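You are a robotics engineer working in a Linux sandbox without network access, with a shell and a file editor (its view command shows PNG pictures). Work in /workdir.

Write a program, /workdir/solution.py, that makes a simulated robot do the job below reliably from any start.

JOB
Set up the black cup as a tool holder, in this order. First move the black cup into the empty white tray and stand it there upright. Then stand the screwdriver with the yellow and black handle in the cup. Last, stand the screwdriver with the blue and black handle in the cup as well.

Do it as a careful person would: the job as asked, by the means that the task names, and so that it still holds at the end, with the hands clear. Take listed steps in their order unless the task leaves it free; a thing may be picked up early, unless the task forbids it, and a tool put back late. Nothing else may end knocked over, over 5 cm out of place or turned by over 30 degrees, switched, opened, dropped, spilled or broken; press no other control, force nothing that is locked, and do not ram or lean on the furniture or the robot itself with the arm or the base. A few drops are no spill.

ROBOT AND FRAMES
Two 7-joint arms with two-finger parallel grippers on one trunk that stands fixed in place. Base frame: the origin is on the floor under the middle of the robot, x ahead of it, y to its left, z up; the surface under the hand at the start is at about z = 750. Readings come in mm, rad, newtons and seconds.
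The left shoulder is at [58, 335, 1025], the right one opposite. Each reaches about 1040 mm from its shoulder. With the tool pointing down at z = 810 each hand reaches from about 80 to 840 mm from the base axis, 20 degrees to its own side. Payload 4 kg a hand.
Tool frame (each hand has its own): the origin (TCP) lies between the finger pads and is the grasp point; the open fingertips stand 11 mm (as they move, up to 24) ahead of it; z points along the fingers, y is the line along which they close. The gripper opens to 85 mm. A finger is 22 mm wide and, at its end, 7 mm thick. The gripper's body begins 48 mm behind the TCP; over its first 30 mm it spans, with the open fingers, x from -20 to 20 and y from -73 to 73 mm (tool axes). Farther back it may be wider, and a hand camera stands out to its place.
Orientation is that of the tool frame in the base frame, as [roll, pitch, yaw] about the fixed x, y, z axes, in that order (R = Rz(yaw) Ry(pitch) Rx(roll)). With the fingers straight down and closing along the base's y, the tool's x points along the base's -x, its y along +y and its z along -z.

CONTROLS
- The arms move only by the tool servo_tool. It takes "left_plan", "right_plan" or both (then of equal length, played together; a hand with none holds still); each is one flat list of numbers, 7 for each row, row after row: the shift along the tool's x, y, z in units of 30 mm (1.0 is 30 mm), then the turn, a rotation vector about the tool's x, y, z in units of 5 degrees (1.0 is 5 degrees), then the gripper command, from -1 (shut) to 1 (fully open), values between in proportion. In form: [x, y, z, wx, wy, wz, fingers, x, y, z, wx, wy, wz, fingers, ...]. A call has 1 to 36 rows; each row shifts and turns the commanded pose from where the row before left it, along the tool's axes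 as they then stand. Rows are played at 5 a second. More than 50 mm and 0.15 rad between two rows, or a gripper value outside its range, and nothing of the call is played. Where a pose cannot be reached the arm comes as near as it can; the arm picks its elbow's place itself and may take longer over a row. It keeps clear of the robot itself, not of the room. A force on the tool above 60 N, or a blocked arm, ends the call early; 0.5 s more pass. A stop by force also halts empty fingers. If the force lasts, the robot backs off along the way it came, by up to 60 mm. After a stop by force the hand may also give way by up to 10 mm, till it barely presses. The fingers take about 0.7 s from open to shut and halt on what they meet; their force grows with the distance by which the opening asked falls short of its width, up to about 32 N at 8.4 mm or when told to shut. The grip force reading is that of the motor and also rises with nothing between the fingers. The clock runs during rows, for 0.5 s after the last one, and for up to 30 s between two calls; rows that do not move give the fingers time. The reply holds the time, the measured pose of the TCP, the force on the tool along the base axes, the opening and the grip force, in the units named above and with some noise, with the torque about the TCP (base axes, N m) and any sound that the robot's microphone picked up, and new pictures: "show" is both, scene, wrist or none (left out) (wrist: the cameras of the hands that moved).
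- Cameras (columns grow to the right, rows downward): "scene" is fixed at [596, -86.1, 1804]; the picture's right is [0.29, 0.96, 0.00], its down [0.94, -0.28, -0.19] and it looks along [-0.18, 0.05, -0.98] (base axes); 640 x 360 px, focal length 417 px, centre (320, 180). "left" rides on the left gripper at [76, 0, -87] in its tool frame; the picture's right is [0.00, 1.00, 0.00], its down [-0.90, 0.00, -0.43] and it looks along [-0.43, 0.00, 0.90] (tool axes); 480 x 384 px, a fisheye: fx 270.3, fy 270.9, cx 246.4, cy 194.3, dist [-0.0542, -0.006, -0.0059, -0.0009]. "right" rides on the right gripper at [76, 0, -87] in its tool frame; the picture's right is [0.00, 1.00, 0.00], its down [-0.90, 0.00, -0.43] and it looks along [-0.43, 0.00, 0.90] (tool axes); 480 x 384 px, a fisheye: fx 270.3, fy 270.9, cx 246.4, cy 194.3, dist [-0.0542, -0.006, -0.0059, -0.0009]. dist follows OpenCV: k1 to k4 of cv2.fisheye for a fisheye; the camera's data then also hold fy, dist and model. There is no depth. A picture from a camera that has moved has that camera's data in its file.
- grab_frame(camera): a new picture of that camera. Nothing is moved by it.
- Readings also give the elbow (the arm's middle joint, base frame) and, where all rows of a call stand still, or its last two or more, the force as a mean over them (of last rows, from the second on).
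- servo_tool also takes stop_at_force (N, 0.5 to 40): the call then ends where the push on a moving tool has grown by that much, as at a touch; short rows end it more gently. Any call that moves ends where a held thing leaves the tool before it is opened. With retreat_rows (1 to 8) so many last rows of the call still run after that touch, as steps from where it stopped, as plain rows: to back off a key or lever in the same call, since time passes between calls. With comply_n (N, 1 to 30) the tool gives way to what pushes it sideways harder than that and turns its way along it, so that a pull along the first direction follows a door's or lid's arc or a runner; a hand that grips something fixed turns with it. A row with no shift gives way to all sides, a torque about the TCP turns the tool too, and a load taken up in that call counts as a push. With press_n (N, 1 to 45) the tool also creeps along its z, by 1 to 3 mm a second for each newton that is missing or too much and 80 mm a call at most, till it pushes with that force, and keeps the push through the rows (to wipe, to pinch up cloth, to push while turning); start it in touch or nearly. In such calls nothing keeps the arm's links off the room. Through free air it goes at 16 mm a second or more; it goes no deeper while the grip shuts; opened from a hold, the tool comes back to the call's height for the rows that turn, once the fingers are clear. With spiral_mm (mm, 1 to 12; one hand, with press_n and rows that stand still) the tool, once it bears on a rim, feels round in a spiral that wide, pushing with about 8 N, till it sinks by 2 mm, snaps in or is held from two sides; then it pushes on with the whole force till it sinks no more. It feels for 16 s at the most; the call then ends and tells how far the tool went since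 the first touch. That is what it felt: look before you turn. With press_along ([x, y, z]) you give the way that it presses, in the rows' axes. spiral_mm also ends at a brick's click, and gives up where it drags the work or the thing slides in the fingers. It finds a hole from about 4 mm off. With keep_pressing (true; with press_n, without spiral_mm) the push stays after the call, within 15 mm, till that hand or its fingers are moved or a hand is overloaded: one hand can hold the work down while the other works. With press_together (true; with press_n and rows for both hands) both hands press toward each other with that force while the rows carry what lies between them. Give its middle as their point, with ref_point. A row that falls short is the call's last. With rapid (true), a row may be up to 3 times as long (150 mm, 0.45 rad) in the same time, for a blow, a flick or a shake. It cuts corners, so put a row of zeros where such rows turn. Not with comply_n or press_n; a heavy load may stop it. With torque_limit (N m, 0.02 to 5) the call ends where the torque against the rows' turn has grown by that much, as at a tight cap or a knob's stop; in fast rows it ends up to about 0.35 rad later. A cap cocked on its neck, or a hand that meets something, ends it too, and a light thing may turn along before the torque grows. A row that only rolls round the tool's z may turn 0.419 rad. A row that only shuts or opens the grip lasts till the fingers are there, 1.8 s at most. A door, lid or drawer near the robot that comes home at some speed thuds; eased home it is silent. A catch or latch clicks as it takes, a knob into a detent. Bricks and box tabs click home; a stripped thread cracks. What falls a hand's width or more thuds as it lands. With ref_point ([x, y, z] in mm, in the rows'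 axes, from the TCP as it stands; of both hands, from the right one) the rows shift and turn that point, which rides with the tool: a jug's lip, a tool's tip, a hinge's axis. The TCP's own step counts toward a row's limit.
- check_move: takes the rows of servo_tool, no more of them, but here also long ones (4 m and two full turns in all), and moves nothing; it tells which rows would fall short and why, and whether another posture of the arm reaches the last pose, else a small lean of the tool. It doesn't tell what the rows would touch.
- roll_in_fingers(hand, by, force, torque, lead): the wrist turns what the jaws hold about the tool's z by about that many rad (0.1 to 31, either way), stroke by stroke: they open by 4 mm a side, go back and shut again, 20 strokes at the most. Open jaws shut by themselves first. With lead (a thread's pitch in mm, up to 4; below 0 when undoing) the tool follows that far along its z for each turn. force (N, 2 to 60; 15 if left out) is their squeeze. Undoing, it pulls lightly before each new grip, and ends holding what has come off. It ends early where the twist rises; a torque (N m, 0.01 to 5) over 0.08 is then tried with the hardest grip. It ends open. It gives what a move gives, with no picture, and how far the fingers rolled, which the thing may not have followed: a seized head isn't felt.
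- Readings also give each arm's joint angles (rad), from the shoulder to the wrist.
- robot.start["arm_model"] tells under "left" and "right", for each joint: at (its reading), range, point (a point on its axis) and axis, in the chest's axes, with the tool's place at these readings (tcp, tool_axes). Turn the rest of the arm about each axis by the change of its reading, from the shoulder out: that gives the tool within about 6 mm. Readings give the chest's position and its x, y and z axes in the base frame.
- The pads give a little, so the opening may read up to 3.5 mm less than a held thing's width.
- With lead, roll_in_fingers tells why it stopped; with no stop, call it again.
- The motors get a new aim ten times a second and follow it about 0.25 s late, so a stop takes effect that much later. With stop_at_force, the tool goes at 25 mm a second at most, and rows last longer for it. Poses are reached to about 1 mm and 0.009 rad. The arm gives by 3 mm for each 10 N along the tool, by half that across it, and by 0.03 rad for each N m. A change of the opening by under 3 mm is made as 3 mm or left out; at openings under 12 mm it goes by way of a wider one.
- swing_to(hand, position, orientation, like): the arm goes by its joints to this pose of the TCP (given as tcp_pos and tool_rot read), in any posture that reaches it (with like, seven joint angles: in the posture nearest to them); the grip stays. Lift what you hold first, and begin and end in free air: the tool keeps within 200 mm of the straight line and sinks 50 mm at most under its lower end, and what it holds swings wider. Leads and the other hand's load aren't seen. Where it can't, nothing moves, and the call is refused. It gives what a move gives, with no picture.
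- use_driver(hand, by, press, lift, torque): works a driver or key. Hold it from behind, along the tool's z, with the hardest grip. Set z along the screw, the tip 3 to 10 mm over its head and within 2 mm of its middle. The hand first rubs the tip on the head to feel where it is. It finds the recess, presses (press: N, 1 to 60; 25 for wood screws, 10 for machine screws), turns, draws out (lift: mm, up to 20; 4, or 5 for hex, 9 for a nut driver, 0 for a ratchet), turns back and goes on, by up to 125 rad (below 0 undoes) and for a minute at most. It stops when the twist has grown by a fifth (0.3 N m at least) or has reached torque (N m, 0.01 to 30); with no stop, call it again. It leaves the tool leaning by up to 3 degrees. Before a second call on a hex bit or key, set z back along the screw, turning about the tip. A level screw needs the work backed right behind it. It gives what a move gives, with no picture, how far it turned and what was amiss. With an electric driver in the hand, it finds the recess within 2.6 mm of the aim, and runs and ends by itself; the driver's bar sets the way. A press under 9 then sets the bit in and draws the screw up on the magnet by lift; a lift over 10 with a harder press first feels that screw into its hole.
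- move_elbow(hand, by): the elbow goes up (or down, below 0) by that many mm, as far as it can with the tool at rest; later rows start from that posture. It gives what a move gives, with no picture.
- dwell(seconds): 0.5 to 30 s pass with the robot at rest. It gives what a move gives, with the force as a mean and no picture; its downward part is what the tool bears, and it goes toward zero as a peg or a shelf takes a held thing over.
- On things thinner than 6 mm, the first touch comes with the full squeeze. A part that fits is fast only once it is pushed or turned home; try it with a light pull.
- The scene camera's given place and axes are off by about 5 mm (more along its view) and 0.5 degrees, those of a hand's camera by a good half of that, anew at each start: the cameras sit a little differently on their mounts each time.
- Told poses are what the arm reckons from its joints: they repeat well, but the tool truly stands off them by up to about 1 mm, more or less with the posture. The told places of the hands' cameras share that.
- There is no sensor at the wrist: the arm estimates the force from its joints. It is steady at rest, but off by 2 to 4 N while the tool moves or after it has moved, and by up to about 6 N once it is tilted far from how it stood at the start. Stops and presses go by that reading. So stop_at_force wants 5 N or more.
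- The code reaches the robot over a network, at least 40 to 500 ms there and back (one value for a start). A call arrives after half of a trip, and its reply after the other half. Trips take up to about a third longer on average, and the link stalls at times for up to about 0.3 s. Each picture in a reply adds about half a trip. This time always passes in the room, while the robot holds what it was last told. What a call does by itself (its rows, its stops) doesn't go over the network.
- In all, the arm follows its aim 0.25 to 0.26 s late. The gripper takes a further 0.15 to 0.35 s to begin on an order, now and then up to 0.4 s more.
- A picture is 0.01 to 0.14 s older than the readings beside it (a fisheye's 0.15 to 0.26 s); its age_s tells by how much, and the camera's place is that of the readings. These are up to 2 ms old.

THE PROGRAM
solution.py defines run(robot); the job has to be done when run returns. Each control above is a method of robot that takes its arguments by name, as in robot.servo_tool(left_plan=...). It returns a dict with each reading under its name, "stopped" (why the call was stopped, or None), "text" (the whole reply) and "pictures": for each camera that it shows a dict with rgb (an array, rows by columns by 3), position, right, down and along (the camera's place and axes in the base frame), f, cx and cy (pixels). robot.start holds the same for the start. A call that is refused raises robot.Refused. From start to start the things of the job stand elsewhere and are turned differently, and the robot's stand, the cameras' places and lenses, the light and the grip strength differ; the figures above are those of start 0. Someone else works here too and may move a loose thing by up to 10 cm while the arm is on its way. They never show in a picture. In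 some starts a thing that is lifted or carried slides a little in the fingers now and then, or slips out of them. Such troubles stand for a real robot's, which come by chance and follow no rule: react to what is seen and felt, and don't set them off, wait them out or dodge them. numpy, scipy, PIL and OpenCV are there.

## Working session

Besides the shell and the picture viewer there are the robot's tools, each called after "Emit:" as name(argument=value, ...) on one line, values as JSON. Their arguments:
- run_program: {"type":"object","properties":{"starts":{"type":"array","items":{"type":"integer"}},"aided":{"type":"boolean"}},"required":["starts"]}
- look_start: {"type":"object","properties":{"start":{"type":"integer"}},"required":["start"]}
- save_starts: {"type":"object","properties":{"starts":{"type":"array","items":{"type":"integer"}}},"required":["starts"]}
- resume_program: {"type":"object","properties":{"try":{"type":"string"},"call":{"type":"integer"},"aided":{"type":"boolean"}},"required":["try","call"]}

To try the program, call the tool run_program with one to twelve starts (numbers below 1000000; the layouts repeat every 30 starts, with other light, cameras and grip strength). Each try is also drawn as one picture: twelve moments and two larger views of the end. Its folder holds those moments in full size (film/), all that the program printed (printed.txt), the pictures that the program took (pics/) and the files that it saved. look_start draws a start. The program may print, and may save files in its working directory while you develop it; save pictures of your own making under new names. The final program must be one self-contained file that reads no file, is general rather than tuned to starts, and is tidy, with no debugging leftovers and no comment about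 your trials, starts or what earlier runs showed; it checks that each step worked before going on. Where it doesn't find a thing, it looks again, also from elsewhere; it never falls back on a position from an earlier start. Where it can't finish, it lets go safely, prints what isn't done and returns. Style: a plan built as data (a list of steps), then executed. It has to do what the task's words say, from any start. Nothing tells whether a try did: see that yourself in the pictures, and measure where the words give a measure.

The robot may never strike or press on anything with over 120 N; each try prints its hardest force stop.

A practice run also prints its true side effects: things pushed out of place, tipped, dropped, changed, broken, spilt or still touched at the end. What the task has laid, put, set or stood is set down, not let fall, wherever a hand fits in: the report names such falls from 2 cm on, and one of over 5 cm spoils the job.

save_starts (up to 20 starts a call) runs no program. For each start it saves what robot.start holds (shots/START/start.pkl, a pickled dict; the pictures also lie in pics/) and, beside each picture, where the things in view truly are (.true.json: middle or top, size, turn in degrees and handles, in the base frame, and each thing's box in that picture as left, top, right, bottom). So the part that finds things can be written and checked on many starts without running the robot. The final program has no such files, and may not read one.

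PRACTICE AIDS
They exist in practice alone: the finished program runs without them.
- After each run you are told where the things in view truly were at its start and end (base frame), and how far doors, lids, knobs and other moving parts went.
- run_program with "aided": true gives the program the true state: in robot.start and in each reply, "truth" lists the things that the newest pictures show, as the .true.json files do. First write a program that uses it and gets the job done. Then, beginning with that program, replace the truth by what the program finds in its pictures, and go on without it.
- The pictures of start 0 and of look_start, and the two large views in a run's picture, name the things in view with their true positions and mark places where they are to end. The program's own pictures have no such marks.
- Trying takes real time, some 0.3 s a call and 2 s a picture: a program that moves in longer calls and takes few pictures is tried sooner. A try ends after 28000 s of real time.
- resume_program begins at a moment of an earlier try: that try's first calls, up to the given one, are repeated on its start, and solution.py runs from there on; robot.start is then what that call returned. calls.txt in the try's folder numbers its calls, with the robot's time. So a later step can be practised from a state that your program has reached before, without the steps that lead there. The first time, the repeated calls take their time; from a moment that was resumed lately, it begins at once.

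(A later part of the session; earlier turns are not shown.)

```bash
cd /workdir && ls && wc -l src/*.py dev/* && cat src/10_head.py src/20_chain.py src/30_view.py
```

```text
dev
mont.py
mont2.py
pics
runs
shots
solution.py
src
start0
tr.py
  143 src/10_head.py
   75 src/20_chain.py
   74 src/30_view.py
  248 src/35_find.py
   90 src/40_bench.py
  127 src/50_arm.py
  178 src/60_plan.py
  246 src/70_job.py
    1 dev/F.pkl
   43 dev/base.py
    2 dev/build.sh
   31 dev/cam.py
   22 dev/e1.py
   10 dev/e2.py
   75 dev/hook.py
   17 dev/mont.py
   51 dev/off.py
   79 dev/proto.py
   10 dev/showlog.py
 1522 total
"""Stand the black cup in the white tray, then stand two screwdrivers in the cup.

Things are found by fitting their known shapes to the pictures.  Grasps and
postures are chosen with a model of the arms and of what stands on the bench.
Lengths are in mm and angles in rad, in the base frame unless said otherwise.
"""
from collections import namedtuple
from copy import copy
from itertools import product

import cv2
import numpy as np
from scipy import ndimage
from scipy.spatial.transform import Rotation

UP = np.array([0.0, 0.0, 1.0])
HANDS = {"left": 1, "right": -1}
BENCH_Z = 750.0
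FIXTURE_Z = 895.0

CUP_HEIGHT, CUP_RIM, CUP_FOOT, CUP_WALL, CUP_FLOOR = 125.0, 64.5, 52.0, 2.5, 3.0
TRAY_HALF, TRAY_HEIGHT, TRAY_FLOOR = np.array([110.0, 80.0]), 30.0, 4.0

# A screwdriver, measured from its butt: coloured cap, black grip, coloured collar, shaft.
DRIVER_LENGTH = {"yellow": 204.0, "blue": 214.0}
CAP_END, COLLAR_START, HANDLE_END = 18.0, 80.0, 104.0
PROFILE = ([0, 2, 6, 12, 55, 80, 93, 101, 104, 104.1, 214], [7, 11, 15, 16.3, 15.8, 12.5, 13.3, 11, 6, 3, 3])
HANDLE_RADIUS = 16.0
LYING_SLOPE = 0.035

FULL_GAP = 85.0
FINGERTIP = 24.0
CAMERA_AT, CAMERA_TILT = np.array([76.0, 0.0, -87.0]), 0.443

# The part of the bench that is searched and mapped.
GRID_CORNER, GRID_STEP, GRID_SHAPE = np.array([150.0, -800.0]), 4.0, (275, 400)

Pose = namedtuple("Pose", "p R")
Rod = namedtuple("Rod", "butt axis")
Tray = namedtuple("Tray", "centre yaw")


class Trouble(Exception):
    """A step did not go as planned and has to be taken up anew."""


# ---------------------------------------------------------------- geometry

def unit(v):
    v = np.asarray(v, float)
    return v / np.maximum(np.linalg.norm(v, axis=-1, keepdims=True), 1e-9)


def heading(angle):
    """The level unit vector(s) at this angle from the base's x."""
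    angle = np.asarray(angle, float)
    return np.stack([np.cos(angle), np.sin(angle), np.zeros_like(angle)], -1)


def turn(axis, angle):
    return Rotation.from_rotvec(np.multiply.outer(angle, axis)).as_matrix()


def turn_between(R, S):
    """The rotation vector that takes R to S, in R's own axes."""
    return Rotation.from_matrix(np.swapaxes(R, -1, -2) @ S).as_rotvec()


def axes(z, towards):
    """Tool axes with this z, and with x as near to `towards` as can be."""
    z = unit(z)
    x = unit(towards - z * np.dot(towards, z))
    return np.column_stack([x, np.cross(z, x), z])


def aimed(eye, target):
    """The tool's pose that puts the hand's camera at `eye`, looking at `target`."""
    sight = unit(np.subtract(target, eye))
    R = axes(sight, -sight * [1, 1, 0] - [0.2, 0, 0]) @ turn(np.array([0.0, 1.0, 0.0]), CAMERA_TILT)
    return Pose(eye - R @ CAMERA_AT, R)


def shifted(pose, by):
    return Pose(pose.p + by, pose.R)


def stacked(poses):
    return Pose(np.array([pose.p for pose in poses]), np.array([pose.R for pose in poses]))


def to_base(pose, points):
    """Tool-frame points in the base frame, for one pose or a stack of them."""
    return pose.p[..., None, :] + points @ np.swapaxes(pose.R, -1, -2)


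def between(start, goals, step, angle):
    """Poses from `start` through all `goals`, no farther apart than `step` and `angle`."""
    poses = []
    for goal in goals:
        w = turn_between(start.R, goal.R)
        count = int(max(1, np.ceil(np.linalg.norm(goal.p - start.p) / step), np.ceil(np.linalg.norm(w) / angle)))
        for part in np.arange(1, count + 1) / count:
            poses.append(Pose(start.p + part * (goal.p - start.p), start.R @ turn(w, part)))
        start = goal
    return poses


def level_distance(a, b):
    return np.linalg.norm((np.asarray(a) - b)[..., :2], axis=-1)


def rod_balls(rod, colour):
    stations = np.r_[np.linspace(12, 92, 6), np.linspace(112, DRIVER_LENGTH[colour] - 3, 8)]
    return np.column_stack([rod.butt + stations[:, None] * rod.axis, np.interp(stations, *PROFILE)])


def cup_balls(foot):
    ring = heading(np.linspace(0, 2 * np.pi, 20, endpoint=False))
    wall = [foot + (radius - 10) * ring + height * UP for radius, height in
            ((CUP_FOOT, 8), (CUP_FOOT + 3, 35), (CUP_FOOT + 6, 62), (CUP_RIM - 1, 90), (CUP_RIM, CUP_HEIGHT - 8))]
    core = [(*(foot + height * UP), 50.0) for height in (50, 75)]
    return np.vstack([np.pad(np.vstack(wall), ((0, 0), (0, 1)), constant_values=12.0), core])


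def carried_balls(pose, balls):
    """Tool-frame balls in the base frame."""
    return np.column_stack([to_base(pose, balls[:, :3]), balls[:, 3]])


def hand_balls(gap):
    """The gripper, its camera and the wrist as balls (x, y, z, radius) in the tool frame."""
    back = 13.0 * (gap / FULL_GAP) ** 3
    balls = [(80, 0, -97, 18), (55, 0, -110, 9), (-42, 0, -92, 17), (-42, 0, -108, 17), (0, 0, -70, 25),
             (0, 0, -110, 40), (0, 0, -150, 40), (0, 0, -190, 40), (0, 0, -230, 42), (0, 0, -270, 50)]
    for side in (-1, 1):
        balls += [(x, side * (gap / 2 + 6), z - back, 7) for x in (-5, 5) for z in (17, 5, -7)]
        balls += [(x, side * (gap / 2 + y), z - back, 9) for x in (-6, 6) for y, z in ((6, -23), (22, -25))]
        balls += [(0, side * (gap / 4 + 38), -45 - back, 14), (0, side * 56, -66 - back, 14),
                  (0, side * 22, -75, 24), (9, side * (gap / 4 + 10), -42, 12), (-9, side * (gap / 4 + 10), -42, 12),
                  (57, side * 28, -154, 24)]
    return np.array(balls, float)


# ---------------------------------------------------------------- arm model

class Chain:
    """Forward and inverse kinematics of one arm, for many postures at once."""

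    NEUTRAL = np.array([0.0, 0.3, 0.0, 1.4, 0.0, 0.8, 0.0])
    STIFFNESS = np.array([0.05, 0.1, 0.5, 0.0, 0.15, 0.05, 0.05])
    MARGIN = np.array([0.3, 0.3, 0.3, 0.1, 0.3, 0.15, 0.3])

    def __init__(self, model, chest):
        self.at = np.array(model["at"])
        self.axis = unit(model["axis"])
        self.point = np.array(model["point"]) + chest
        self.tcp = np.array(model["tcp"]) + chest
        self.tool = Rotation.from_matrix(np.array(model["tool_axes"]).T).as_matrix()
        self.low, self.high = np.array(model["range"]).T + np.outer([1, -1], self.MARGIN)

    def forward(self, q):
        """The tool poses, and the joints' axes and points, at the postures q."""
        R, t = np.tile(np.eye(3), (len(q), 1, 1)), np.zeros((len(q), 3))
        joint_axes, points = [], []
        for axis, point, angle in zip(self.axis, self.point, (q - self.at).T):
            joint_axes.append(R @ axis)
            points.append(R @ point + t)
            R = R @ turn(axis, angle)
            t = points[-1] - R @ point
        return Pose(R @ self.tcp + t, R @ self.tool), np.stack(joint_axes, 1), np.stack(points, 1)

    def solve(self, goal, q, rounds=12, relax=0.0):
        """Postures near q that reach the stacked goals, and which of them do."""
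        for left in range(rounds, -1, -1):
            pose, joint_axes, points = self.forward(q)
            miss = np.hstack([(goal.p - pose.p) / 300, (pose.R @ turn_between(pose.R, goal.R)[..., None])[..., 0]])
            size = np.linalg.norm(miss, axis=1, keepdims=True)
            if not left:
                return q, size[:, 0] < 0.005
            J = np.concatenate([np.cross(joint_axes, pose.p[:, None] - points) / 300, joint_axes], 2)
            ease = relax * self.STIFFNESS * (self.NEUTRAL - q) * (left > 5)
            want = miss * np.minimum(1, 0.5 / (size + 1e-9)) - (ease[:, None] @ J)[:, 0]
            damping = (1e-3 + 0.05 * np.minimum(size, 0.5))[..., None] * np.eye(6)
            step = J @ np.linalg.solve(np.swapaxes(J, 1, 2) @ J + damping, want[..., None])
            q = np.clip(q + ease + step[..., 0], self.low, self.high)

    def strain(self, q):
        """How awkward the postures are: far from neutral or close to a joint's end."""
        room = np.minimum(q - self.low, self.high - q)
        return (self.STIFFNESS * (q - self.NEUTRAL) ** 2).sum(-1) + np.exp(-room / 0.15).sum(-1)

    def postures(self, goal, now):
        """The easiest elbow-up posture for each stacked goal, and which goals have one."""
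        seeds = np.array([[self.at[0] + self.at[2] * np.sign(self.axis[0, 2] * self.axis[2, 2]), 0.4, 0, 1.4, 0, bend, roll]
                          for bend in (1.2, -0.5) for roll in (-2.0, 0.0, 2.0)])
        count = len(goal.p)
        many = Pose(*(np.repeat(part, len(seeds), 0) for part in goal))
        q, good = self.solve(many, np.tile(seeds, (count, 1)), rounds=40, relax=0.6)
        good &= self.forward(q)[2][:, 3, 2] > self.point[1, 2] + 20
        cost = np.where(good, self.strain(q) + 0.05 * np.abs(q - now).max(1), np.inf).reshape(count, -1)
        return q.reshape(count, -1, 7)[np.arange(count), cost.argmin(1)], np.isfinite(cost.min(1))

    def follow(self, q, legs):
        """Track a list of stacked goals from the postures q: the last postures, success and worst strain."""
        good, worst = np.ones(len(q), bool), self.strain(q)
        for goal in legs:
            q, reached = self.solve(goal, q)
            good, worst = good & reached, np.maximum(worst, self.strain(q))
        return q, good, worst

    def balls(self, q, tool_balls):
        """Centres and radii of balls that fill the arm and what rides on its tool, at the postures q."""
        pose, _, points = self.forward(q)
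        parts = np.linspace(0, 1, 6)[:, None]
        links = [points[:, None, a] + parts * (points[:, None, b] - points[:, None, a]) for a, b in ((1, 3), (3, 5))]
        return np.concatenate([to_base(pose, tool_balls[:, :3])] + links, 1), np.r_[tool_balls[:, 3], [62.0] * 12]


# ---------------------------------------------------------------- pictures

class View:
    """One picture as maps of brightness and colour, which are read at points of the base frame."""

    def __init__(self, picture, blockers):
        self.picture = picture
        self.eye = np.array(picture["position"], float)
        self.frame = np.column_stack([picture["right"], picture["down"], picture["along"]])
        rgb = cv2.GaussianBlur(picture["rgb"].astype(np.float32), (0, 0), 0.7)
        rgb[self.covered(blockers)] = np.nan
        tint = self.tint(rgb)
        red, green, blue = np.moveaxis(np.minimum(rgb / tint, 245 / tint.max()), -1, 0)
        self.maps = {"bright": np.log((red + green + blue) / 3 + 8),
                     "yellow": (np.minimum(red, green + 25) - blue) / (red + 30),
                     "blue": (blue - np.maximum(red, green - 20)) / (blue + 30)}
        mat = self.at("bright", grid_points(BENCH_Z)[60:200:2, 140:260:2])
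        self.grey = np.nanmedian(mat if np.isfinite(mat).sum() > 60 else self.maps["bright"])

    def project(self, points):
        """Columns and rows of the points, far outside the picture for those behind the camera."""
        picture = self.picture
        x, y, z = np.moveaxis((points - self.eye) @ self.frame, -1, 0)
        scale = 1 / np.maximum(z, 1e-3)
        if picture.get("model") == "fisheye":
            radius = np.hypot(x, y) + 1e-9
            angle = np.arctan2(radius, z)
            bent = angle * np.polyval([*picture["dist"][::-1], 1], angle * angle)
            scale = np.where(angle < 0.95, bent, 10) / radius
        return picture["cx"] + picture["f"] * x * scale, picture["cy"] + picture.get("fy", picture["f"]) * y * scale

    def pixel_size(self, point):
        return np.linalg.norm(point - self.eye, axis=-1) / self.picture["f"]

    def doubt(self, point):
        """How far off, in mm, this camera may place something near the point."""
        return np.linalg.norm(point - self.eye) * (0.008 if self.picture.get("model") == "fisheye" else 0.012)

    def covered(self, balls):
        """The pixels that the balls (x, y, z, radius) cover."""
        mask = np.zeros(self.picture["rgb"].shape[:2], np.uint8)
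        for column, row, radius in zip(*self.project(balls[:, :3]), balls[:, 3] / self.pixel_size(balls[:, :3])):
            if max(abs(column), abs(row)) < 1500:
                cv2.circle(mask, (int(column), int(row)), int(radius + 2), 1, -1)
        return mask > 0

    def without(self, balls):
        """The same view with what lies behind the balls left out."""
        view, hidden = copy(self), self.covered(balls)
        view.maps = {name: np.where(hidden, np.float32("nan"), image) for name, image in self.maps.items()}
        return view

    def read(self, image, points):
        """The image's values at the points; NaN where they are hidden or out of the picture."""
        columns, rows = (part.astype(np.float32).reshape(-1, part.shape[-1]) for part in self.project(points))
        values = [cv2.remap(image, columns[first:first + 30000], rows[first:first + 30000], cv2.INTER_LINEAR,
                            borderValue=np.nan) for first in range(0, len(rows), 30000)]
        return np.concatenate(values).reshape(points.shape[:-1])

    def at(self, name, points):
        return self.read(self.maps[name], points)

    def tint(self, rgb):
        """The colour cast, taken from the bench, which is grey."""
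        points = grid_points(BENCH_Z)[40:220:3, 80:320:3]
        shares = [self.read((rgb[..., k] + 5) / (rgb.mean(-1) + 5), points) for k in range(3)]
        return np.nanmedian(shares, (1, 2)).astype(np.float32) if np.isfinite(shares).sum() > 60 else np.float32(1)


def grid_points(z):
    cells = np.stack(np.meshgrid(*map(np.arange, GRID_SHAPE), indexing="ij"), -1)
    return np.dstack([GRID_CORNER + GRID_STEP * cells, np.full(GRID_SHAPE, z)])
```

```bash
cd /workdir && cat src/35_find.py src/40_bench.py
```

```text
# ---------------------------------------------------------------- finding things
# A "votes" function tells, for each trial placing of a shape, how well each of its edges shows in a
# view: from -1 to 1, NaN where it is hidden.  `blur` is how far off, in mm, a trial may still be.

FULL_COLOUR = {"yellow": 0.3, "blue": 0.2}


def lattice(*ranges):
    return np.stack(np.meshgrid(*ranges, indexing="ij"), -1).reshape(-1, len(ranges)).astype(float)


def on_plane(trials, z):
    return np.column_stack([trials[:, :2], np.full(len(trials), z)])


def agreement(votes, least=0.5):
    """The mean vote; hidden edges count as 0 once less than `least` of them is seen."""
    seen = np.isfinite(votes)
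    return np.where(seen, votes, 0).sum(-1) / np.maximum(seen.sum(-1), least * votes.shape[-1])


def climb(score, start, spread, rounds=5):
    """The parameters near `start` with the highest score."""
    best, rng = np.array(start, float), np.random.default_rng(0)
    for narrowing in 0.6 ** np.arange(rounds):
        steps = narrowing * np.multiply(spread, rng.normal(size=(25 * len(best), len(best))))
        trials = best + np.vstack([0 * best, steps])
        best = trials[score(trials).argmax()]
    return best


def leads(views, votes, trials, blur, count=2):
    """The most promising trials: a few from each view, with their first two parameters apart."""
    found = []
    for view in views:
        values = np.concatenate([agreement(votes(view, trials[first:first + 3000], blur), 0.7)
                                 for first in range(0, len(trials), 3000)])
        for _ in range(count):
            best = trials[values.argmax()]
            if values.max() > 0.25 and all(level_distance(best, other) > 15 for other in found):
                found.append(best)
            values[level_distance(trials, best) < 40] = -1
    return found


def fit(view, votes, start, spread):
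    """The parameters near `start` that fit one view best, how well they do and how much of the shape shows."""
    for blur, narrowing in ((7.0, 1.0), (3.0, 0.5), (0.0, 0.2)):
        start = climb(lambda trials: agreement(votes(view, trials, blur)), start, narrowing * np.array(spread), 3)
    last = votes(view, start[None], 1.5)
    return start, agreement(last)[0], np.isfinite(last).mean()


def locate(views, votes, starts, spread, enough):
    """The parameters, near one of `starts`, on which the views agree best; None if they don't show the shape."""
    best, best_value = None, 0.0
    for start in starts:
        found, values, shown = map(np.array, zip(*(fit(view, votes, start, spread) for view in views)))
        value = (values * shown).sum() / (shown.sum() + 0.2)
        if values.max() >= enough and value > best_value:
            doubt = np.array([view.doubt(np.r_[start[:2], BENCH_Z]) for view in views])
            best, best_value = np.average(found, 0, (values >= enough) * (values * shown / doubt) ** 2), value
    return best, best_value


def edge_votes(view, name, points, outward, blur, full):
    """Whether the map is higher, by `full`, just inside the points than just outside them."""
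    sight = unit(points - view.eye)
    outward = unit(outward - sight * (outward * sight).sum(-1, keepdims=True))
    reach = np.hypot(blur, 1.5 * view.pixel_size(points[:, :1]))[..., None] * outward
    return np.clip((view.at(name, points - reach) - view.at(name, points + reach)) / full, -1, 1)


def box_outline(half, count):
    """Points round a level rectangle at the origin, and the outward direction at each."""
    along = np.linspace(-0.85, 0.85, count)[:, None]
    outward = heading(np.arange(4) * np.pi / 2)
    points = [out * half[k % 2] + np.cross(UP, out) * half[1 - k % 2] * along for k, out in enumerate(outward)]
    return np.vstack(points), np.repeat(outward, count, 0)


def tray_votes(view, trials, blur):
    """Trials are (x, y, yaw): a white rectangle."""
    outline, outward = box_outline(TRAY_HALF, 4 if blur > 10 else 10)
    spin = np.swapaxes(turn(UP, trials[:, 2]), 1, 2)
    points, outward = on_plane(trials, BENCH_Z + TRAY_HEIGHT)[:, None] + outline @ spin, outward @ spin
    white = np.clip((view.at("bright", points - 15 * outward) - view.grey - 0.3) / 0.3, 0, 1)
    return white * edge_votes(view, "bright", points, outward, blur, 0.35)


def cup_votes(view, feet, blur):
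    """Trials are the middles of the foot: the mouth is black, and the outer wall darker than the bench."""
    x, y, z = (view.eye - feet).T[..., None]
    taper = (CUP_RIM - CUP_FOOT) / CUP_HEIGHT
    facing, flank = np.arctan2(y, x), np.arccos(np.minimum(1, (CUP_FOOT + taper * z) / np.hypot(x, y)))
    round_rim = np.linspace(-np.pi, np.pi, 16 if blur > 7 else 36, endpoint=False)
    outward = heading(facing + round_rim)
    rim = feet[:, None] + (CUP_RIM - 1.5) * outward + CUP_HEIGHT * UP
    black = np.clip((view.grey - view.at("bright", rim - (4 + blur) * outward)) / 0.35, 0, 1)
    full = np.where(np.abs(round_rim) < flank, 0.25, 0.45)
    mouth = black * edge_votes(view, "bright", rim, -outward, np.hypot(blur, 1.5), full)
    aside, down = np.array([(-1, 0.3), (-1, 0.6), (-1, 0.9), (-0.6, 1), (-0.2, 1), (0.2, 1), (0.6, 1), (1, 0.9), (1, 0.6), (1, 0.3)]).T
    height = CUP_HEIGHT * (1 - down * np.minimum(1, flank / 0.3))
    outward = heading(facing + aside * flank)
    wall = feet[:, None] + (CUP_FOOT + taper * height)[..., None] * outward + height[..., None] * UP
    return np.hstack([mouth, edge_votes(view, "bright", wall, -outward, np.hypot(blur, 2.5), 0.3)])


def find_tray(views, near=None):
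    spots = (np.arange(220, 800, 14), np.arange(-360, 360, 14)) if near is None else around(near, 14)
    starts = leads(views, tray_votes, lattice(*spots, np.radians(np.arange(0, 180, 12))), 15.0, 1)
    found, _ = locate(views, tray_votes, starts, (10, 10, 0.08), 0.75)
    return None if found is None else Tray(np.r_[found[:2], BENCH_Z], found[2])


def find_cup(views, z, near=None):
    def votes(view, trials, blur):
        return cup_votes(view, on_plane(trials, z), blur)

    spots = (np.arange(250, 1120, 9), np.arange(-420, 420, 9)) if near is None else around(near, 7)
    found, _ = locate(views, votes, leads(views, votes, lattice(*spots), 8.0), (10, 10), 0.6)
    return None if found is None else np.r_[found, z]


def around(point, step):
    offsets = np.arange(-126, 127, step)
    return point[0] + offsets, point[1] + offsets


def find_fixture(views, half, z, side):
    """The middle of the blue fixture of this half size that stands square to the robot on that side."""
    points = grid_points(z)
    blue = agreement(np.dstack([np.clip(view.at("blue", points) / 0.12 - 0.4, 0, 1) for view in views]), 0.01)

    def within(margin):
        size = tuple(int(cells) | 1 for cells in 2 * (np.array(half[::-1]) + margin) / GRID_STEP)
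        return cv2.boxFilter(blue, -1, size, normalize=False, borderType=cv2.BORDER_CONSTANT)

    frame = 2 * within(0) - within(-14) - 0.5 * within(14)
    frame[(side * points[..., 1] < 50) | (side * points[..., 1] > 450)] = 0
    cell = np.unravel_index(frame.argmax(), frame.shape)
    return points[cell][:2] if frame[cell] > 450 else None


def rod_votes(view, rods, colour, blur, cap_only=False):
    """Trials are stacked Rods: cap and collar stand out in colour, the shaft in brightness."""
    butt, axis = rods.butt[:, None], rods.axis[:, None]
    blur = min(blur, 7.0)

    def edges(name, stations, sideways, outward, wider=0.0):
        """Votes at points of the surface that face the camera; `sideways` is from -1 to 1 across the silhouette."""
        stations, sideways = np.broadcast_arrays(np.array(stations, float), np.array(sideways, float))
        middle = butt + stations[:, None] * axis
        across = unit(np.cross(axis, view.eye - middle))
        facing = np.cross(across, axis)
        points = middle + (np.interp(stations, *PROFILE) + wider)[:, None] * (
            sideways[:, None] * across + np.sqrt(1 - sideways ** 2)[:, None] * facing)
        if name == "bright":
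            return view.at(name, points)
        return edge_votes(view, name, points, outward * axis if outward else sideways[:, None] * across, blur, FULL_COLOUR[name])

    def end(station, outward):
        """Votes at a rounded end of the handle, taken as a flat ball round this station."""
        middle = butt + station * axis
        sight = unit(middle - view.eye)
        across = unit(np.cross(axis, sight))
        ways = unit(outward * np.cross(sight, across) + np.array([[-0.5], [0.5]]) * across)
        slant = (ways * axis).sum(-1, keepdims=True)
        radius = np.sqrt(np.interp(station, *PROFILE) ** 2 * (1 - slant ** 2) + (10 * slant) ** 2)
        return edge_votes(view, colour, middle + radius * ways, ways, blur, FULL_COLOUR[colour])

    votes = [end(10, -1), edges(colour, [8, 13, 8, 13], [-1, -1, 1, 1], 0), edges(colour, CAP_END, [-0.5, 0, 0.5], 1)]
    if not cap_only:
        votes += [edges(colour, COLLAR_START, [-0.5, 0, 0.5], -1), edges(colour, [86, 96, 86, 96], [-1, -1, 1, 1], 0),
                  end(HANDLE_END - 10, 1)]
    if not cap_only and blur < 5:
        shaft = np.linspace(120, DRIVER_LENGTH[colour] - 22, 5)
        reach = 2 + np.hypot(blur, 1.5 * view.pixel_size(rods.butt[0]))
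        left, middle, right = (edges("bright", shaft, side, 0, reach * abs(side)) for side in (-1, 0, 1))
        votes.append(np.clip((np.abs(2 * middle - left - right) - np.abs(left - right)) / 0.6, 0, 1))
    return np.hstack(votes)


def lying_rods(trials):
    """Trials are (x, y, yaw) of the middle of the handle."""
    axis = unit(heading(trials[:, 2]) - LYING_SLOPE * UP)
    return Rod(on_plane(trials, BENCH_Z + HANDLE_RADIUS - 1) - HANDLE_END / 2 * axis, axis)


def single(rods):
    return Rod(rods.butt[0], rods.axis[0])


def find_lying(views, colour, allowed):
    """A screwdriver flat on the bench, among the places that `allowed` lets through."""
    def votes(view, trials, blur):
        return rod_votes(view, lying_rods(trials), colour, blur)

    points = grid_points(BENCH_Z + 20)
    starts = []
    for view in views:
        tint = np.clip(np.nan_to_num(view.at(colour, points)) / FULL_COLOUR[colour], 0, 1.5)
        blob = cv2.GaussianBlur(tint, (0, 0), 1.5) - cv2.GaussianBlur(tint, (0, 0), 5)
        cells = (blob == ndimage.maximum_filter(blob, 5)) & (blob > 0.15) & allowed(points)
        if cells.any():
            spots = lattice(np.arange(cells.sum()), np.radians(np.arange(0, 360, 6)), [-43, 40])
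            middles = points[cells][spots[:, 0].astype(int)] - spots[:, 2:] * heading(spots[:, 1])
            starts += leads([view], votes, np.column_stack([middles[:, :2], spots[:, 1]]), 6.0)
    starts += [start + [0, 0, np.pi] for start in starts]
    found, value = locate(views, votes, starts, (7, 7, 0.1), 0.55)
    return (None if found is None else single(lying_rods(found[None]))), value


def leaning_rods(trials, cup, colour):
    """Trials are (x, y) of the butt of a screwdriver that has its tip on the cup's floor and leans on the rim."""
    leans, length = np.radians(np.arange(0, 50)), DRIVER_LENGTH[colour]
    tip_out = CUP_RIM - CUP_WALL - HANDLE_RADIUS / np.cos(leans) - (CUP_HEIGHT - CUP_FLOOR) * np.tan(leans)
    offset = on_plane(trials - cup[:2], 0.0)
    lean = np.interp(np.linalg.norm(offset, axis=1), tip_out + length * np.sin(leans), leans)[:, None]
    return Rod(cup + offset + (CUP_FLOOR + length * np.cos(lean)) * UP, -np.sin(lean) * unit(offset) - np.cos(lean) * UP)


def find_standing(views, colour, cup):
    """A screwdriver that stands on its tip in the cup, told by its cap, and how well it shows."""
    def votes(view, trials, blur):
        return rod_votes(view, leaning_rods(trials, cup, colour), colour, blur, cap_only=True)

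    trials = lattice(*around(cup, 6))
    trials = trials[np.abs(level_distance(trials, cup[:2]) - 78) < 32]
    found, value = locate(views, votes, leads(views, votes, trials, 6.0), (6, 6), 0.6)
    return (None if found is None else single(leaning_rods(found[None], cup, colour))), value


def find_held(view, pose, colour, held):
    """The screwdriver between the fingers, in the tool frame: it can slide along the pads and pivot on them."""
    def rods(trials):
        spin = turn(np.array([0.0, 1.0, 0.0]), trials[:, 2])
        slide = trials[:, :1] * held.axis + trials[:, 1:2] * np.cross(held.axis, [0, 1, 0])
        return Rod((spin @ (held.butt + slide)[..., None])[..., 0], spin @ held.axis)

    def votes(view, trials, blur):
        butt, axis = rods(trials)
        return rod_votes(view, Rod(to_base(pose, butt), axis @ pose.R.T), colour, blur) - 0.0

    found, value, _ = fit(view, votes, np.zeros(3), (6, 3, 0.1))
    return single(rods(found[None])), value


# ---------------------------------------------------------------- what stands on the bench

FAR = 3000.0
TESTER_HALF, BOARDS_HALF = (60.0, 148.0), (90.0, 112.0)

# Boxes (least x, most x, least y, most y, top) measured from the middle of the tester and of the board tray.
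AROUND_TESTER = {
    "tester": (-62, 62, -150, 150, 800),
    "its hood": (-58, 58, -70, 144, 870),
    "the hood's handle": (-40, -20, -15, 90, 898),
    "control box": (-64, 50, 675, FAR, 825),
    "conveyor": (25, FAR, 655, FAR, 1010),
    "machine": (60, FAR, -FAR, -110, 990),
    "its hose": (20, FAR, -FAR, -165, 960),
    "cabinet": (-15, FAR, -FAR, -300, FAR),
    "its door": (-130, FAR, -FAR, -400, FAR),
}
AROUND_BOARDS = {"board tray": (-91, 91, -113, 113, 775), "boards": (-80, 80, -100, 100, 812)}


class Bench:
    """Where the things were last seen, and how far any ball keeps from them."""

    def __init__(self):
        self.cup = None
        self.tray = None
        self.rods = {}
        self.tester = None
        self.boxes = np.array([[480.0, FAR, -FAR, FAR, 1010.0]])

    def set_fixtures(self, tester, boards):
        self.tester = tester
        self.boxes = np.array([np.add(box, [x, x, y, y, 0]) for (x, y), boxes in
                               ((tester, AROUND_TESTER), (boards, AROUND_BOARDS)) for box in boxes.values()])

    def to_fixtures(self, points):
        x, y, z = np.moveaxis(points[..., None], -2, 0)
        x0, x1, y0, y1, top = self.boxes.T
        return box_distance(np.maximum(x0 - x, x - x1), np.maximum(y0 - y, y - y1), z - top).min(-1)

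    def to_cup(self, points):
        height = points[..., 2] - self.cup[2]
        wall = np.interp(height, [0, 90, CUP_HEIGHT], [CUP_FOOT, CUP_RIM - 2, CUP_RIM]) - CUP_WALL / 2
        return np.hypot(level_distance(points, self.cup) - wall, np.maximum(height - CUP_HEIGHT, 0)) - CUP_WALL / 2

    def beyond_tray(self, points):
        """How far the points lie beyond the tray's ends and beyond its sides; below 0 within them."""
        return np.moveaxis(np.abs((points - self.tray.centre) @ turn(UP, self.tray.yaw))[..., :2] - TRAY_HALF, -1, 0)

    def to_tray(self, points):
        wall = np.abs(box_distance(*self.beyond_tray(points)) + 2)
        return box_distance(wall - 2, points[..., 2] - BENCH_Z - TRAY_HEIGHT)

    def clearance(self, points, radii, without=()):
        """The least gap between the balls (last axis) and all that is not named in `without`."""
        gaps = {"top": points[..., 2] - BENCH_Z, "fixtures": self.to_fixtures(points)}
        gaps.update({colour: to_rod(points, rod, colour) for colour, rod in self.rods.items()})
        if self.cup is not None:
            gaps["cup"] = self.to_cup(points)
        if self.tray is not None:
            gaps["tray"] = self.to_tray(points)
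        return (np.min([gap for name, gap in gaps.items() if name not in without], 0) - radii).min(-1)

    def is_open(self, points):
        """Whether these places are on the bench's top and free of fixtures."""
        low = points * [1, 1, 0] + (BENCH_Z + 5) * UP
        ahead = points[..., 0] - self.tester[0]
        return (self.to_fixtures(low) > -4) & (ahead > -380) & (ahead < 420)

    def cup_is_in_tray(self):
        return self.cup is not None and self.tray is not None and self.beyond_tray(self.cup).max() < -CUP_FOOT

    def stands_in_cup(self, colour):
        if self.cup is None or colour not in self.rods:
            return False
        butt, axis = self.rods[colour]
        return axis[2] < -0.7 and level_distance(butt + DRIVER_LENGTH[colour] * axis, self.cup) < CUP_RIM


def box_distance(*beyond):
    """The distance to a box from how far a point is beyond each pair of its faces; below 0 inside."""
    beyond = np.array(beyond)
    return np.linalg.norm(np.maximum(beyond, 0), axis=0) + np.minimum(beyond.max(0), 0)


def to_rod(points, rod, colour):
    station = np.clip((points - rod.butt) @ rod.axis, 10, DRIVER_LENGTH[colour])
    return np.linalg.norm(points - rod.butt - station[..., None] * rod.axis, axis=-1) - np.interp(station, *PROFILE)
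```

```bash
cd /workdir && cat src/50_arm.py src/60_plan.py
```

```text
# ---------------------------------------------------------------- moving an arm

# What a hand holds: its balls in the tool frame, and the tool's pose were it resting on the bench at the origin.
Load = namedtuple("Load", "name balls resting")


class Arm:
    """One arm with its gripper: its readings and its checked motions."""

    def __init__(self, robot, readings, name, bench):
        self.robot, self.readings, self.name, self.bench = robot, readings, name, bench
        self.side = HANDS[name]
        self.chain = Chain(robot.start["arm_model"][name], np.array(robot.start["chest position"]))
        self.other = None
        self.asked_gap = FULL_GAP
        self.load = None
        rest = aimed([230.0, 480.0 * self.side, 1230.0], [660.0, 170.0 * self.side, BENCH_Z])
        self.rest = self.chain.postures(stacked([rest]), self.q)[0][0]

    @property
    def pose(self):
        return Pose(np.array(self.readings[f"{self.name}_tcp_pos"], float),
                    Rotation.from_euler("xyz", self.readings[f"{self.name}_tool_rot"]).as_matrix())

    @property
    def q(self):
        return np.array(self.readings[f"{self.name}_joint angles"], float)

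    @property
    def gap(self):
        return self.readings[f"{self.name}_finger_gap"]

    def rows(self, poses):
        rows, last = [], self.pose
        for pose in poses:
            rows.append([*(last.R.T @ (pose.p - last.p) / 30), *(np.degrees(turn_between(last.R, pose.R)) / 5),
                         2 * self.asked_gap / FULL_GAP - 1])
            last = pose
        return rows

    def play(self, rows, **options):
        """Play the rows; tell why they were stopped, if they were."""
        for first in range(0, len(rows), 36):
            plan = [float(value) for row in rows[first:first + 36] for value in row]
            self.readings.update(self.robot.servo_tool(**{f"{self.name}_plan": plan}, **options))
            if self.readings["stopped"]:
                return self.readings["stopped"]
        return None

    def reaches(self, *goals):
        plan = [float(value) for row in self.rows(goals) for value in row]
        return "fall short" not in self.robot.check_move(**{f"{self.name}_plan": plan})["text"]

    def glide(self, *goals, step=25.0):
        """Go along straight lines through free air."""
        stopped = self.play(self.rows(between(self.pose, goals, step, 0.1)))
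        if stopped or np.linalg.norm(self.pose.p - goals[-1].p) > 8:
            raise Trouble(f"the {self.name} hand did not arrive ({stopped or 'out of reach'})")

    def feel(self, goal, step=5.0, force=8.0):
        """Go slowly toward the goal; tell whether something was touched on the way."""
        stopped = self.play(self.rows(between(self.pose, [goal], step, 0.03)), stop_at_force=force)
        if self.load and not self.holds():
            raise Trouble(f"the {self.name} hand lost what it held")
        return bool(stopped)

    def holds(self):
        return self.gap > 1.5

    def grip(self, gap):
        self.asked_gap = gap
        self.play(self.rows([self.pose] * 3))

    def balls(self, for_camera):
        """Balls round the arm as it stands; for its own camera only those round the fingers."""
        hand = hand_balls(self.gap)
        if for_camera == self.name:
            return carried_balls(self.pose, hand[hand[:, 2] > -80])
        points, radii = self.chain.balls(self.q[None], hand)
        return np.column_stack([points[0], radii])

    def clearance(self, q, tool_balls, without=()):
        """The least gap to the bench's things and to the other arm at each of the postures."""
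        points, radii = self.chain.balls(q, tool_balls)
        theirs, their_radii = self.other.chain.balls(self.other.q[None], hand_balls(FULL_GAP)[:10])
        apart = np.linalg.norm(points[:, :, None] - theirs[0], axis=-1) - radii[:, None] - their_radii
        return np.minimum(self.bench.clearance(points, radii, without), apart.min((1, 2)) - 40)

    def route(self, goal):
        """Postures that lead to the goal by straight, clear moves of the joints."""
        balls, without = hand_balls(max(self.gap, 30.0)), ()
        if self.load:
            balls, without = np.vstack([balls, self.load.balls]), (self.load.name,)
        parts = np.linspace(0, 1, 17)[:, None]
        ends = self.clearance(np.array([self.q, goal]), balls, without)
        wanted = np.minimum(45, np.minimum(ends[0] - 4 + 150 * parts[:, 0], ends[1] - 4 + 150 * parts[::-1, 0]))
        if (self.clearance(self.q + parts * (goal - self.q), balls, without) >= wanted).all():
            return [goal]
        vias = (self.q + goal) / 2 + np.random.default_rng(0).normal(0, 0.45, (150, 7))
        vias = np.clip(vias, self.chain.low, self.chain.high)
        for via in sorted(vias, key=lambda v: np.linalg.norm(v - self.q) + np.linalg.norm(v - goal)):
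            path = np.vstack([self.q + parts * (via - self.q), via + parts * (goal - via)])
            if (self.clearance(path, balls, without) >= np.repeat(wanted, 2)).all():
                return [via, goal]
        raise Trouble(f"the {self.name} arm has no clear way")

    def swing(self, goal):
        """Go to a posture, in pieces short enough that the way is the one that was checked."""
        for end in self.route(goal):
            start = self.q
            count = int(np.ceil(np.abs((end - start) * [1, 1, 1, 1, 0.7, 0.7, 0.4]).max() / 0.9))
            for q in start + np.arange(1, count + 1)[:, None] / count * (end - start):
                if np.abs(q - self.q).max() < 0.02:
                    continue
                pose = self.chain.forward(q[None])[0]
                self.readings.update(self.robot.swing_to(
                    hand=self.name, position=pose.p[0].tolist(), like=q.tolist(),
                    orientation=Rotation.from_matrix(pose.R[0]).as_euler("xyz").tolist()))
                if self.readings["stopped"]:
                    raise Trouble(f"the {self.name} arm was stopped ({self.readings['stopped']})")

    def park(self):
        self.swing(self.rest)
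        if self.asked_gap < FULL_GAP:
            self.grip(FULL_GAP)


# ---------------------------------------------------------------- choosing grasps and ways

CUP_GAP, ROD_GAP, LET_GO_GAP = 44.0, 56.0, 50.0
HOVER = 75.0
CARRY_HEIGHT = 60.0
OVER_RIM = CUP_HEIGHT + 25.0

Choice = namedtuple("Choice", "cost arm q pose kind")


def backed_off(pose, by=HOVER):
    """The pose drawn back and up, with no move across the fingers."""
    across = pose.R[:, 1]
    return shifted(pose, by * unit(UP - across[2] * across - pose.R[:, 2]))


def options(arm, kinds, hovers, poses, costs, balls, without, least_gap):
    """The poses that the arm can go straight to from their hovers, with the hover's posture; the best first."""
    q, good = arm.chain.postures(stacked(hovers), arm.q)
    end, reached, strain = arm.chain.follow(q, [stacked(poses)])
    gap = np.minimum(arm.clearance(end, balls, without), arm.clearance((q + end) / 2, balls, without))
    cost = np.asarray(costs) + strain + 0.08 * np.abs(q - arm.q).max(1) + crowding(gap)
    return [Choice(cost[i], arm, q[i], poses[i], kinds[i])
            for i in np.argsort(cost) if good[i] and reached[i] and gap[i] > least_gap]


def crowding(gap):
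    return 4 * np.exp(-np.maximum(gap, -20) / 8)


def best_first(choices):
    return sorted(choices, key=lambda choice: choice.cost)


def rim_grasp(cup, angle, tilt, way):
    """A pinch of the cup's wall, the tool leaning by `tilt` along the rim with its camera on top."""
    out, along = heading(angle), way * heading(angle + np.pi / 2)
    depth = min(6.0, 15 * np.cos(tilt) - 13.5 * np.sin(tilt) - 3)
    p = cup + (CUP_RIM - 2.5) * out - 11 * np.sin(tilt) * along + (CUP_HEIGHT - depth) * UP
    return Pose(p, axes(np.sin(tilt) * along - np.cos(tilt) * UP, along))


def cup_way(bench, start):
    """Corners for the cup's foot from `start` to over the tray: low, and round the fixtures if it can be."""
    vias = on_plane(np.vstack([(start + bench.tray.centre)[:2] / 2,
                               lattice(np.arange(400, 950, 40), np.arange(-280, 300, 40))]), 0.0)
    parts = np.linspace(0, 1, 14)[:, None]
    ways = []
    for height, toll in ((CARRY_HEIGHT, 0.0), (100.0, 100.0), (175.0, 300.0)):
        first, last = np.r_[start[:2], BENCH_Z + height], np.r_[bench.tray.centre[:2], BENCH_Z + height]
        vias[:, 2] = BENCH_Z + height
        path = np.concatenate([first + parts * (vias[:, None] - first), last + parts * (vias[:, None] - last)], 1)
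        x0, x1, y0, y1, _ = bench.boxes[bench.boxes[:, 4] > BENCH_Z + height - 25].T
        x, y = path[..., :1], path[..., 1:2]
        gap = box_distance(np.maximum(x0 - x, x - x1), np.maximum(y0 - y, y - y1)).min(-1) - CUP_RIM
        wanted = np.minimum(25, np.minimum(gap[:, :1], gap[:, 14:15]))
        legs = level_distance(vias, first), level_distance(vias, last)
        cost = toll + legs[0] + legs[1] + 0.1 * np.abs(legs[0] - legs[1]) + 20 * np.maximum(wanted - gap, 0).sum(1)
        ways.append((cost.min(), [first, vias[cost.argmin()].copy(), last]))
    return min(ways, key=lambda way: way[0])[1]


def cup_carry(arm, q, grasp, foot):
    """The poses that take the cup, held by `grasp` and with this foot, over the tray with least strain; or None."""
    first, via, last = cup_way(arm.bench, foot)
    low = np.r_[last[:2], BENCH_Z + TRAY_FLOOR]
    stops = [(first, 0), ((first + via) / 2, 0.25), (via, 0.5), ((via + last) / 2, 0.75), (last, 1), (low, 1)]
    yaws = np.radians(np.arange(-120, 121, 15))
    paths = [[Pose(to + turn(UP, part * yaw) @ (grasp.p - foot), turn(UP, part * yaw) @ grasp.R) for to, part in stops]
             for yaw in yaws]
    q, good, cost = np.tile(q, (len(yaws), 1)), True, 0.3 * yaws ** 2
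    for leg in zip(*paths):
        q, reached, strain = arm.chain.follow(q, [stacked(leg)])
        gap = arm.clearance(q, hand_balls(CUP_GAP), ("cup",))
        good, cost = good & reached & (gap > 0), cost + (strain + crowding(gap)) / 3
    return paths[np.where(good, cost, np.inf).argmin()][:-1] if good.any() else None


def choose_cup_grasp(arms, cup, tried):
    """The best pinch of the cup's rim from which the tray can be reached."""
    kinds = list(product(np.radians(np.arange(0, 360, 15)), np.radians([0, 15, 25, 35, 42, 48, 53, 58, 63]), (-1, 1)))
    poses = [rim_grasp(cup, *kind) for kind in kinds]
    hovers = [backed_off(pose) for pose in poses]
    costs = [2.5 * kind[1] ** 2 + 0.5 * tried.count(kind) for kind in kinds]
    found = [options(arm, kinds, hovers, poses, costs, hand_balls(CUP_GAP), ("cup",), 2) for arm in arms]
    for choice in best_first(sum(found, []))[:40]:
        q = choice.arm.chain.follow(choice.q[None], [stacked([choice.pose])])[0][0]
        if cup_carry(choice.arm, q, choice.pose, cup):
            return choice
    raise Trouble("no hand can take the cup to the tray")


def handle_grasp(rod, tilt, way, station):
    """A grasp of a lying handle, the tool leaning by `tilt` toward the tip; `way` 1 has the camera on that side."""
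    along = unit(rod.axis * [1, 1, 0])
    R = axes(np.sin(tilt) * along - np.cos(tilt) * UP, way * along)
    reach = (FINGERTIP * np.cos(tilt) + 11 * abs(np.sin(tilt)) + 3 - HANDLE_RADIUS) / np.cos(tilt)
    return Pose(rod.butt + station * rod.axis - reach * R[:, 2], R)


def in_tool(pose, rod):
    return Rod(pose.R.T @ (rod.butt - pose.p), pose.R.T @ rod.axis)


def standing_rod(cup, colour, angle, lean):
    """A screwdriver on its tip in the cup, leaning toward `angle`, its handle just short of the rim."""
    toward = heading(angle)
    axis = -np.sin(lean) * toward - np.cos(lean) * UP
    at_rim = cup + CUP_HEIGHT * UP + (CUP_RIM - CUP_WALL - 5 - HANDLE_RADIUS / np.cos(lean)) * toward
    tip = at_rim + (CUP_HEIGHT - CUP_FLOOR) / np.cos(lean) * axis
    return Rod(tip - DRIVER_LENGTH[colour] * axis, axis)


def standing_pose(cup, colour, held, angle, lean, roll):
    """The tool's pose that stands the held screwdriver so; at no `roll` the hand is on its upper side."""
    rod = standing_rod(cup, colour, angle, lean)
    R = axes(rod.axis, turn(rod.axis, roll) @ heading(angle)) @ axes(held.axis, UP).T
    return Pose(rod.butt - R @ held.butt, R)


def standings(arm, colour, held):
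    """Ways to stand the held screwdriver in the cup, clear of one that is there already; the best first."""
    bench = arm.bench
    kinds = list(product(np.radians(np.arange(0, 360, 15)), [LEAN], np.radians([0, -30, 30, -60, 60, -90, 90])))
    poses = [standing_pose(bench.cup, colour, held, *kind) for kind in kinds]
    hovers = [shifted(pose, OVER_RIM * UP) for pose in poses]
    balls = rod_balls(held, colour)
    beside = np.min([bench.clearance(to_base(stacked(poses), balls[:-2, :3]) + height * UP, balls[:-2, 3],
                                     ("top", "tray", "cup", colour)) for height in (0, 30, 60, 90)], 0)
    costs = np.array([0.5 * roll ** 2 for _, _, roll in kinds]) + crowding(beside)
    return options(arm, kinds, hovers, poses, costs, hand_balls(LET_GO_GAP), (colour,), 3)


LEAN = np.radians(15)
# Grasps of a handle: (the tool's tilt in degrees, the camera's side, what it costs to use it).
HANDLE_GRASPS = ((45, 1, 0.0), (38, 1, 0.1), (30, 1, 0.3), (20, 1, 0.6), (10, 1, 0.9), (0, 1, 1.2), (-12, 1, 1.8),
                 (28, -1, 0.7), (15, -1, 0.9), (0, -1, 1.2), (-12, -1, 1.8))


def choose_handle_grasp(arms, rod, colour, tried):
    """The best grasp of a lying screwdriver; if there is one, one from which it can be stood in the cup."""
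    kinds, costs = zip(*(((np.radians(tilt), way, station), cost + more) for tilt, way, cost in HANDLE_GRASPS
                         for station, more in ((42.0, 0.0), (58.0, 0.6))))
    costs = np.add(costs, [0.3 * tried.count(kind) for kind in kinds])
    poses = [handle_grasp(rod, *kind) for kind in kinds]
    hovers = [shifted(pose, HOVER * UP) for pose in poses]
    found = best_first(sum((options(arm, kinds, hovers, poses, costs, hand_balls(ROD_GAP), ("top", colour), -2)
                            for arm in arms), []))
    if not found:
        raise Trouble(f"no hand can get at the {colour} screwdriver")
    whole = []
    for choice in found[:10]:
        if len(whole) < 4:
            ends = standings(choice.arm, colour, in_tool(choice.pose, rod))
            whole += [choice._replace(cost=choice.cost + end.cost) for end in ends[:1]]
    return best_first(whole or found)[0]


def resting_places(arm):
    """Free places on the bench for what the arm holds, turned so that it is easy to take again; the best first."""
    bench, load = arm.bench, arm.load
    spots = lattice(bench.tester[0] + np.arange(-270, 200, 40), arm.side * np.arange(-100, 500, 40),
                    np.radians(np.arange(-180, 180, 30)))
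    spin = turn(UP, spots[:, 2])
    poses = Pose(on_plane(spots, 0.0) + spin @ load.resting.p, spin @ load.resting.R)
    points = to_base(poses, load.balls[:, :3])
    gap = bench.clearance(points, load.balls[:, 3], ("top", load.name))
    on_bench = (points[..., 0] > bench.tester[0] - 320).all(1)
    if bench.tray is not None:
        on_bench &= (bench.beyond_tray(points).max(0) > 0).all(1)
    costs = (crowding(gap - 20) + 1 - np.cos(spots[:, 2] + arm.side * np.radians(80))
             + level_distance(spots, [bench.tester[0] - 190, 300 * arm.side, 0]) / 300)
    best = [i for i in np.argsort(costs) if on_bench[i] and gap[i] > 15][:150]
    poses = [Pose(poses.p[i], poses.R[i]) for i in best]
    return options(arm, best, [shifted(pose, HOVER * UP) for pose in poses], poses, costs[best],
                   hand_balls(ROD_GAP), ("top", load.name), 10) if best else []
```

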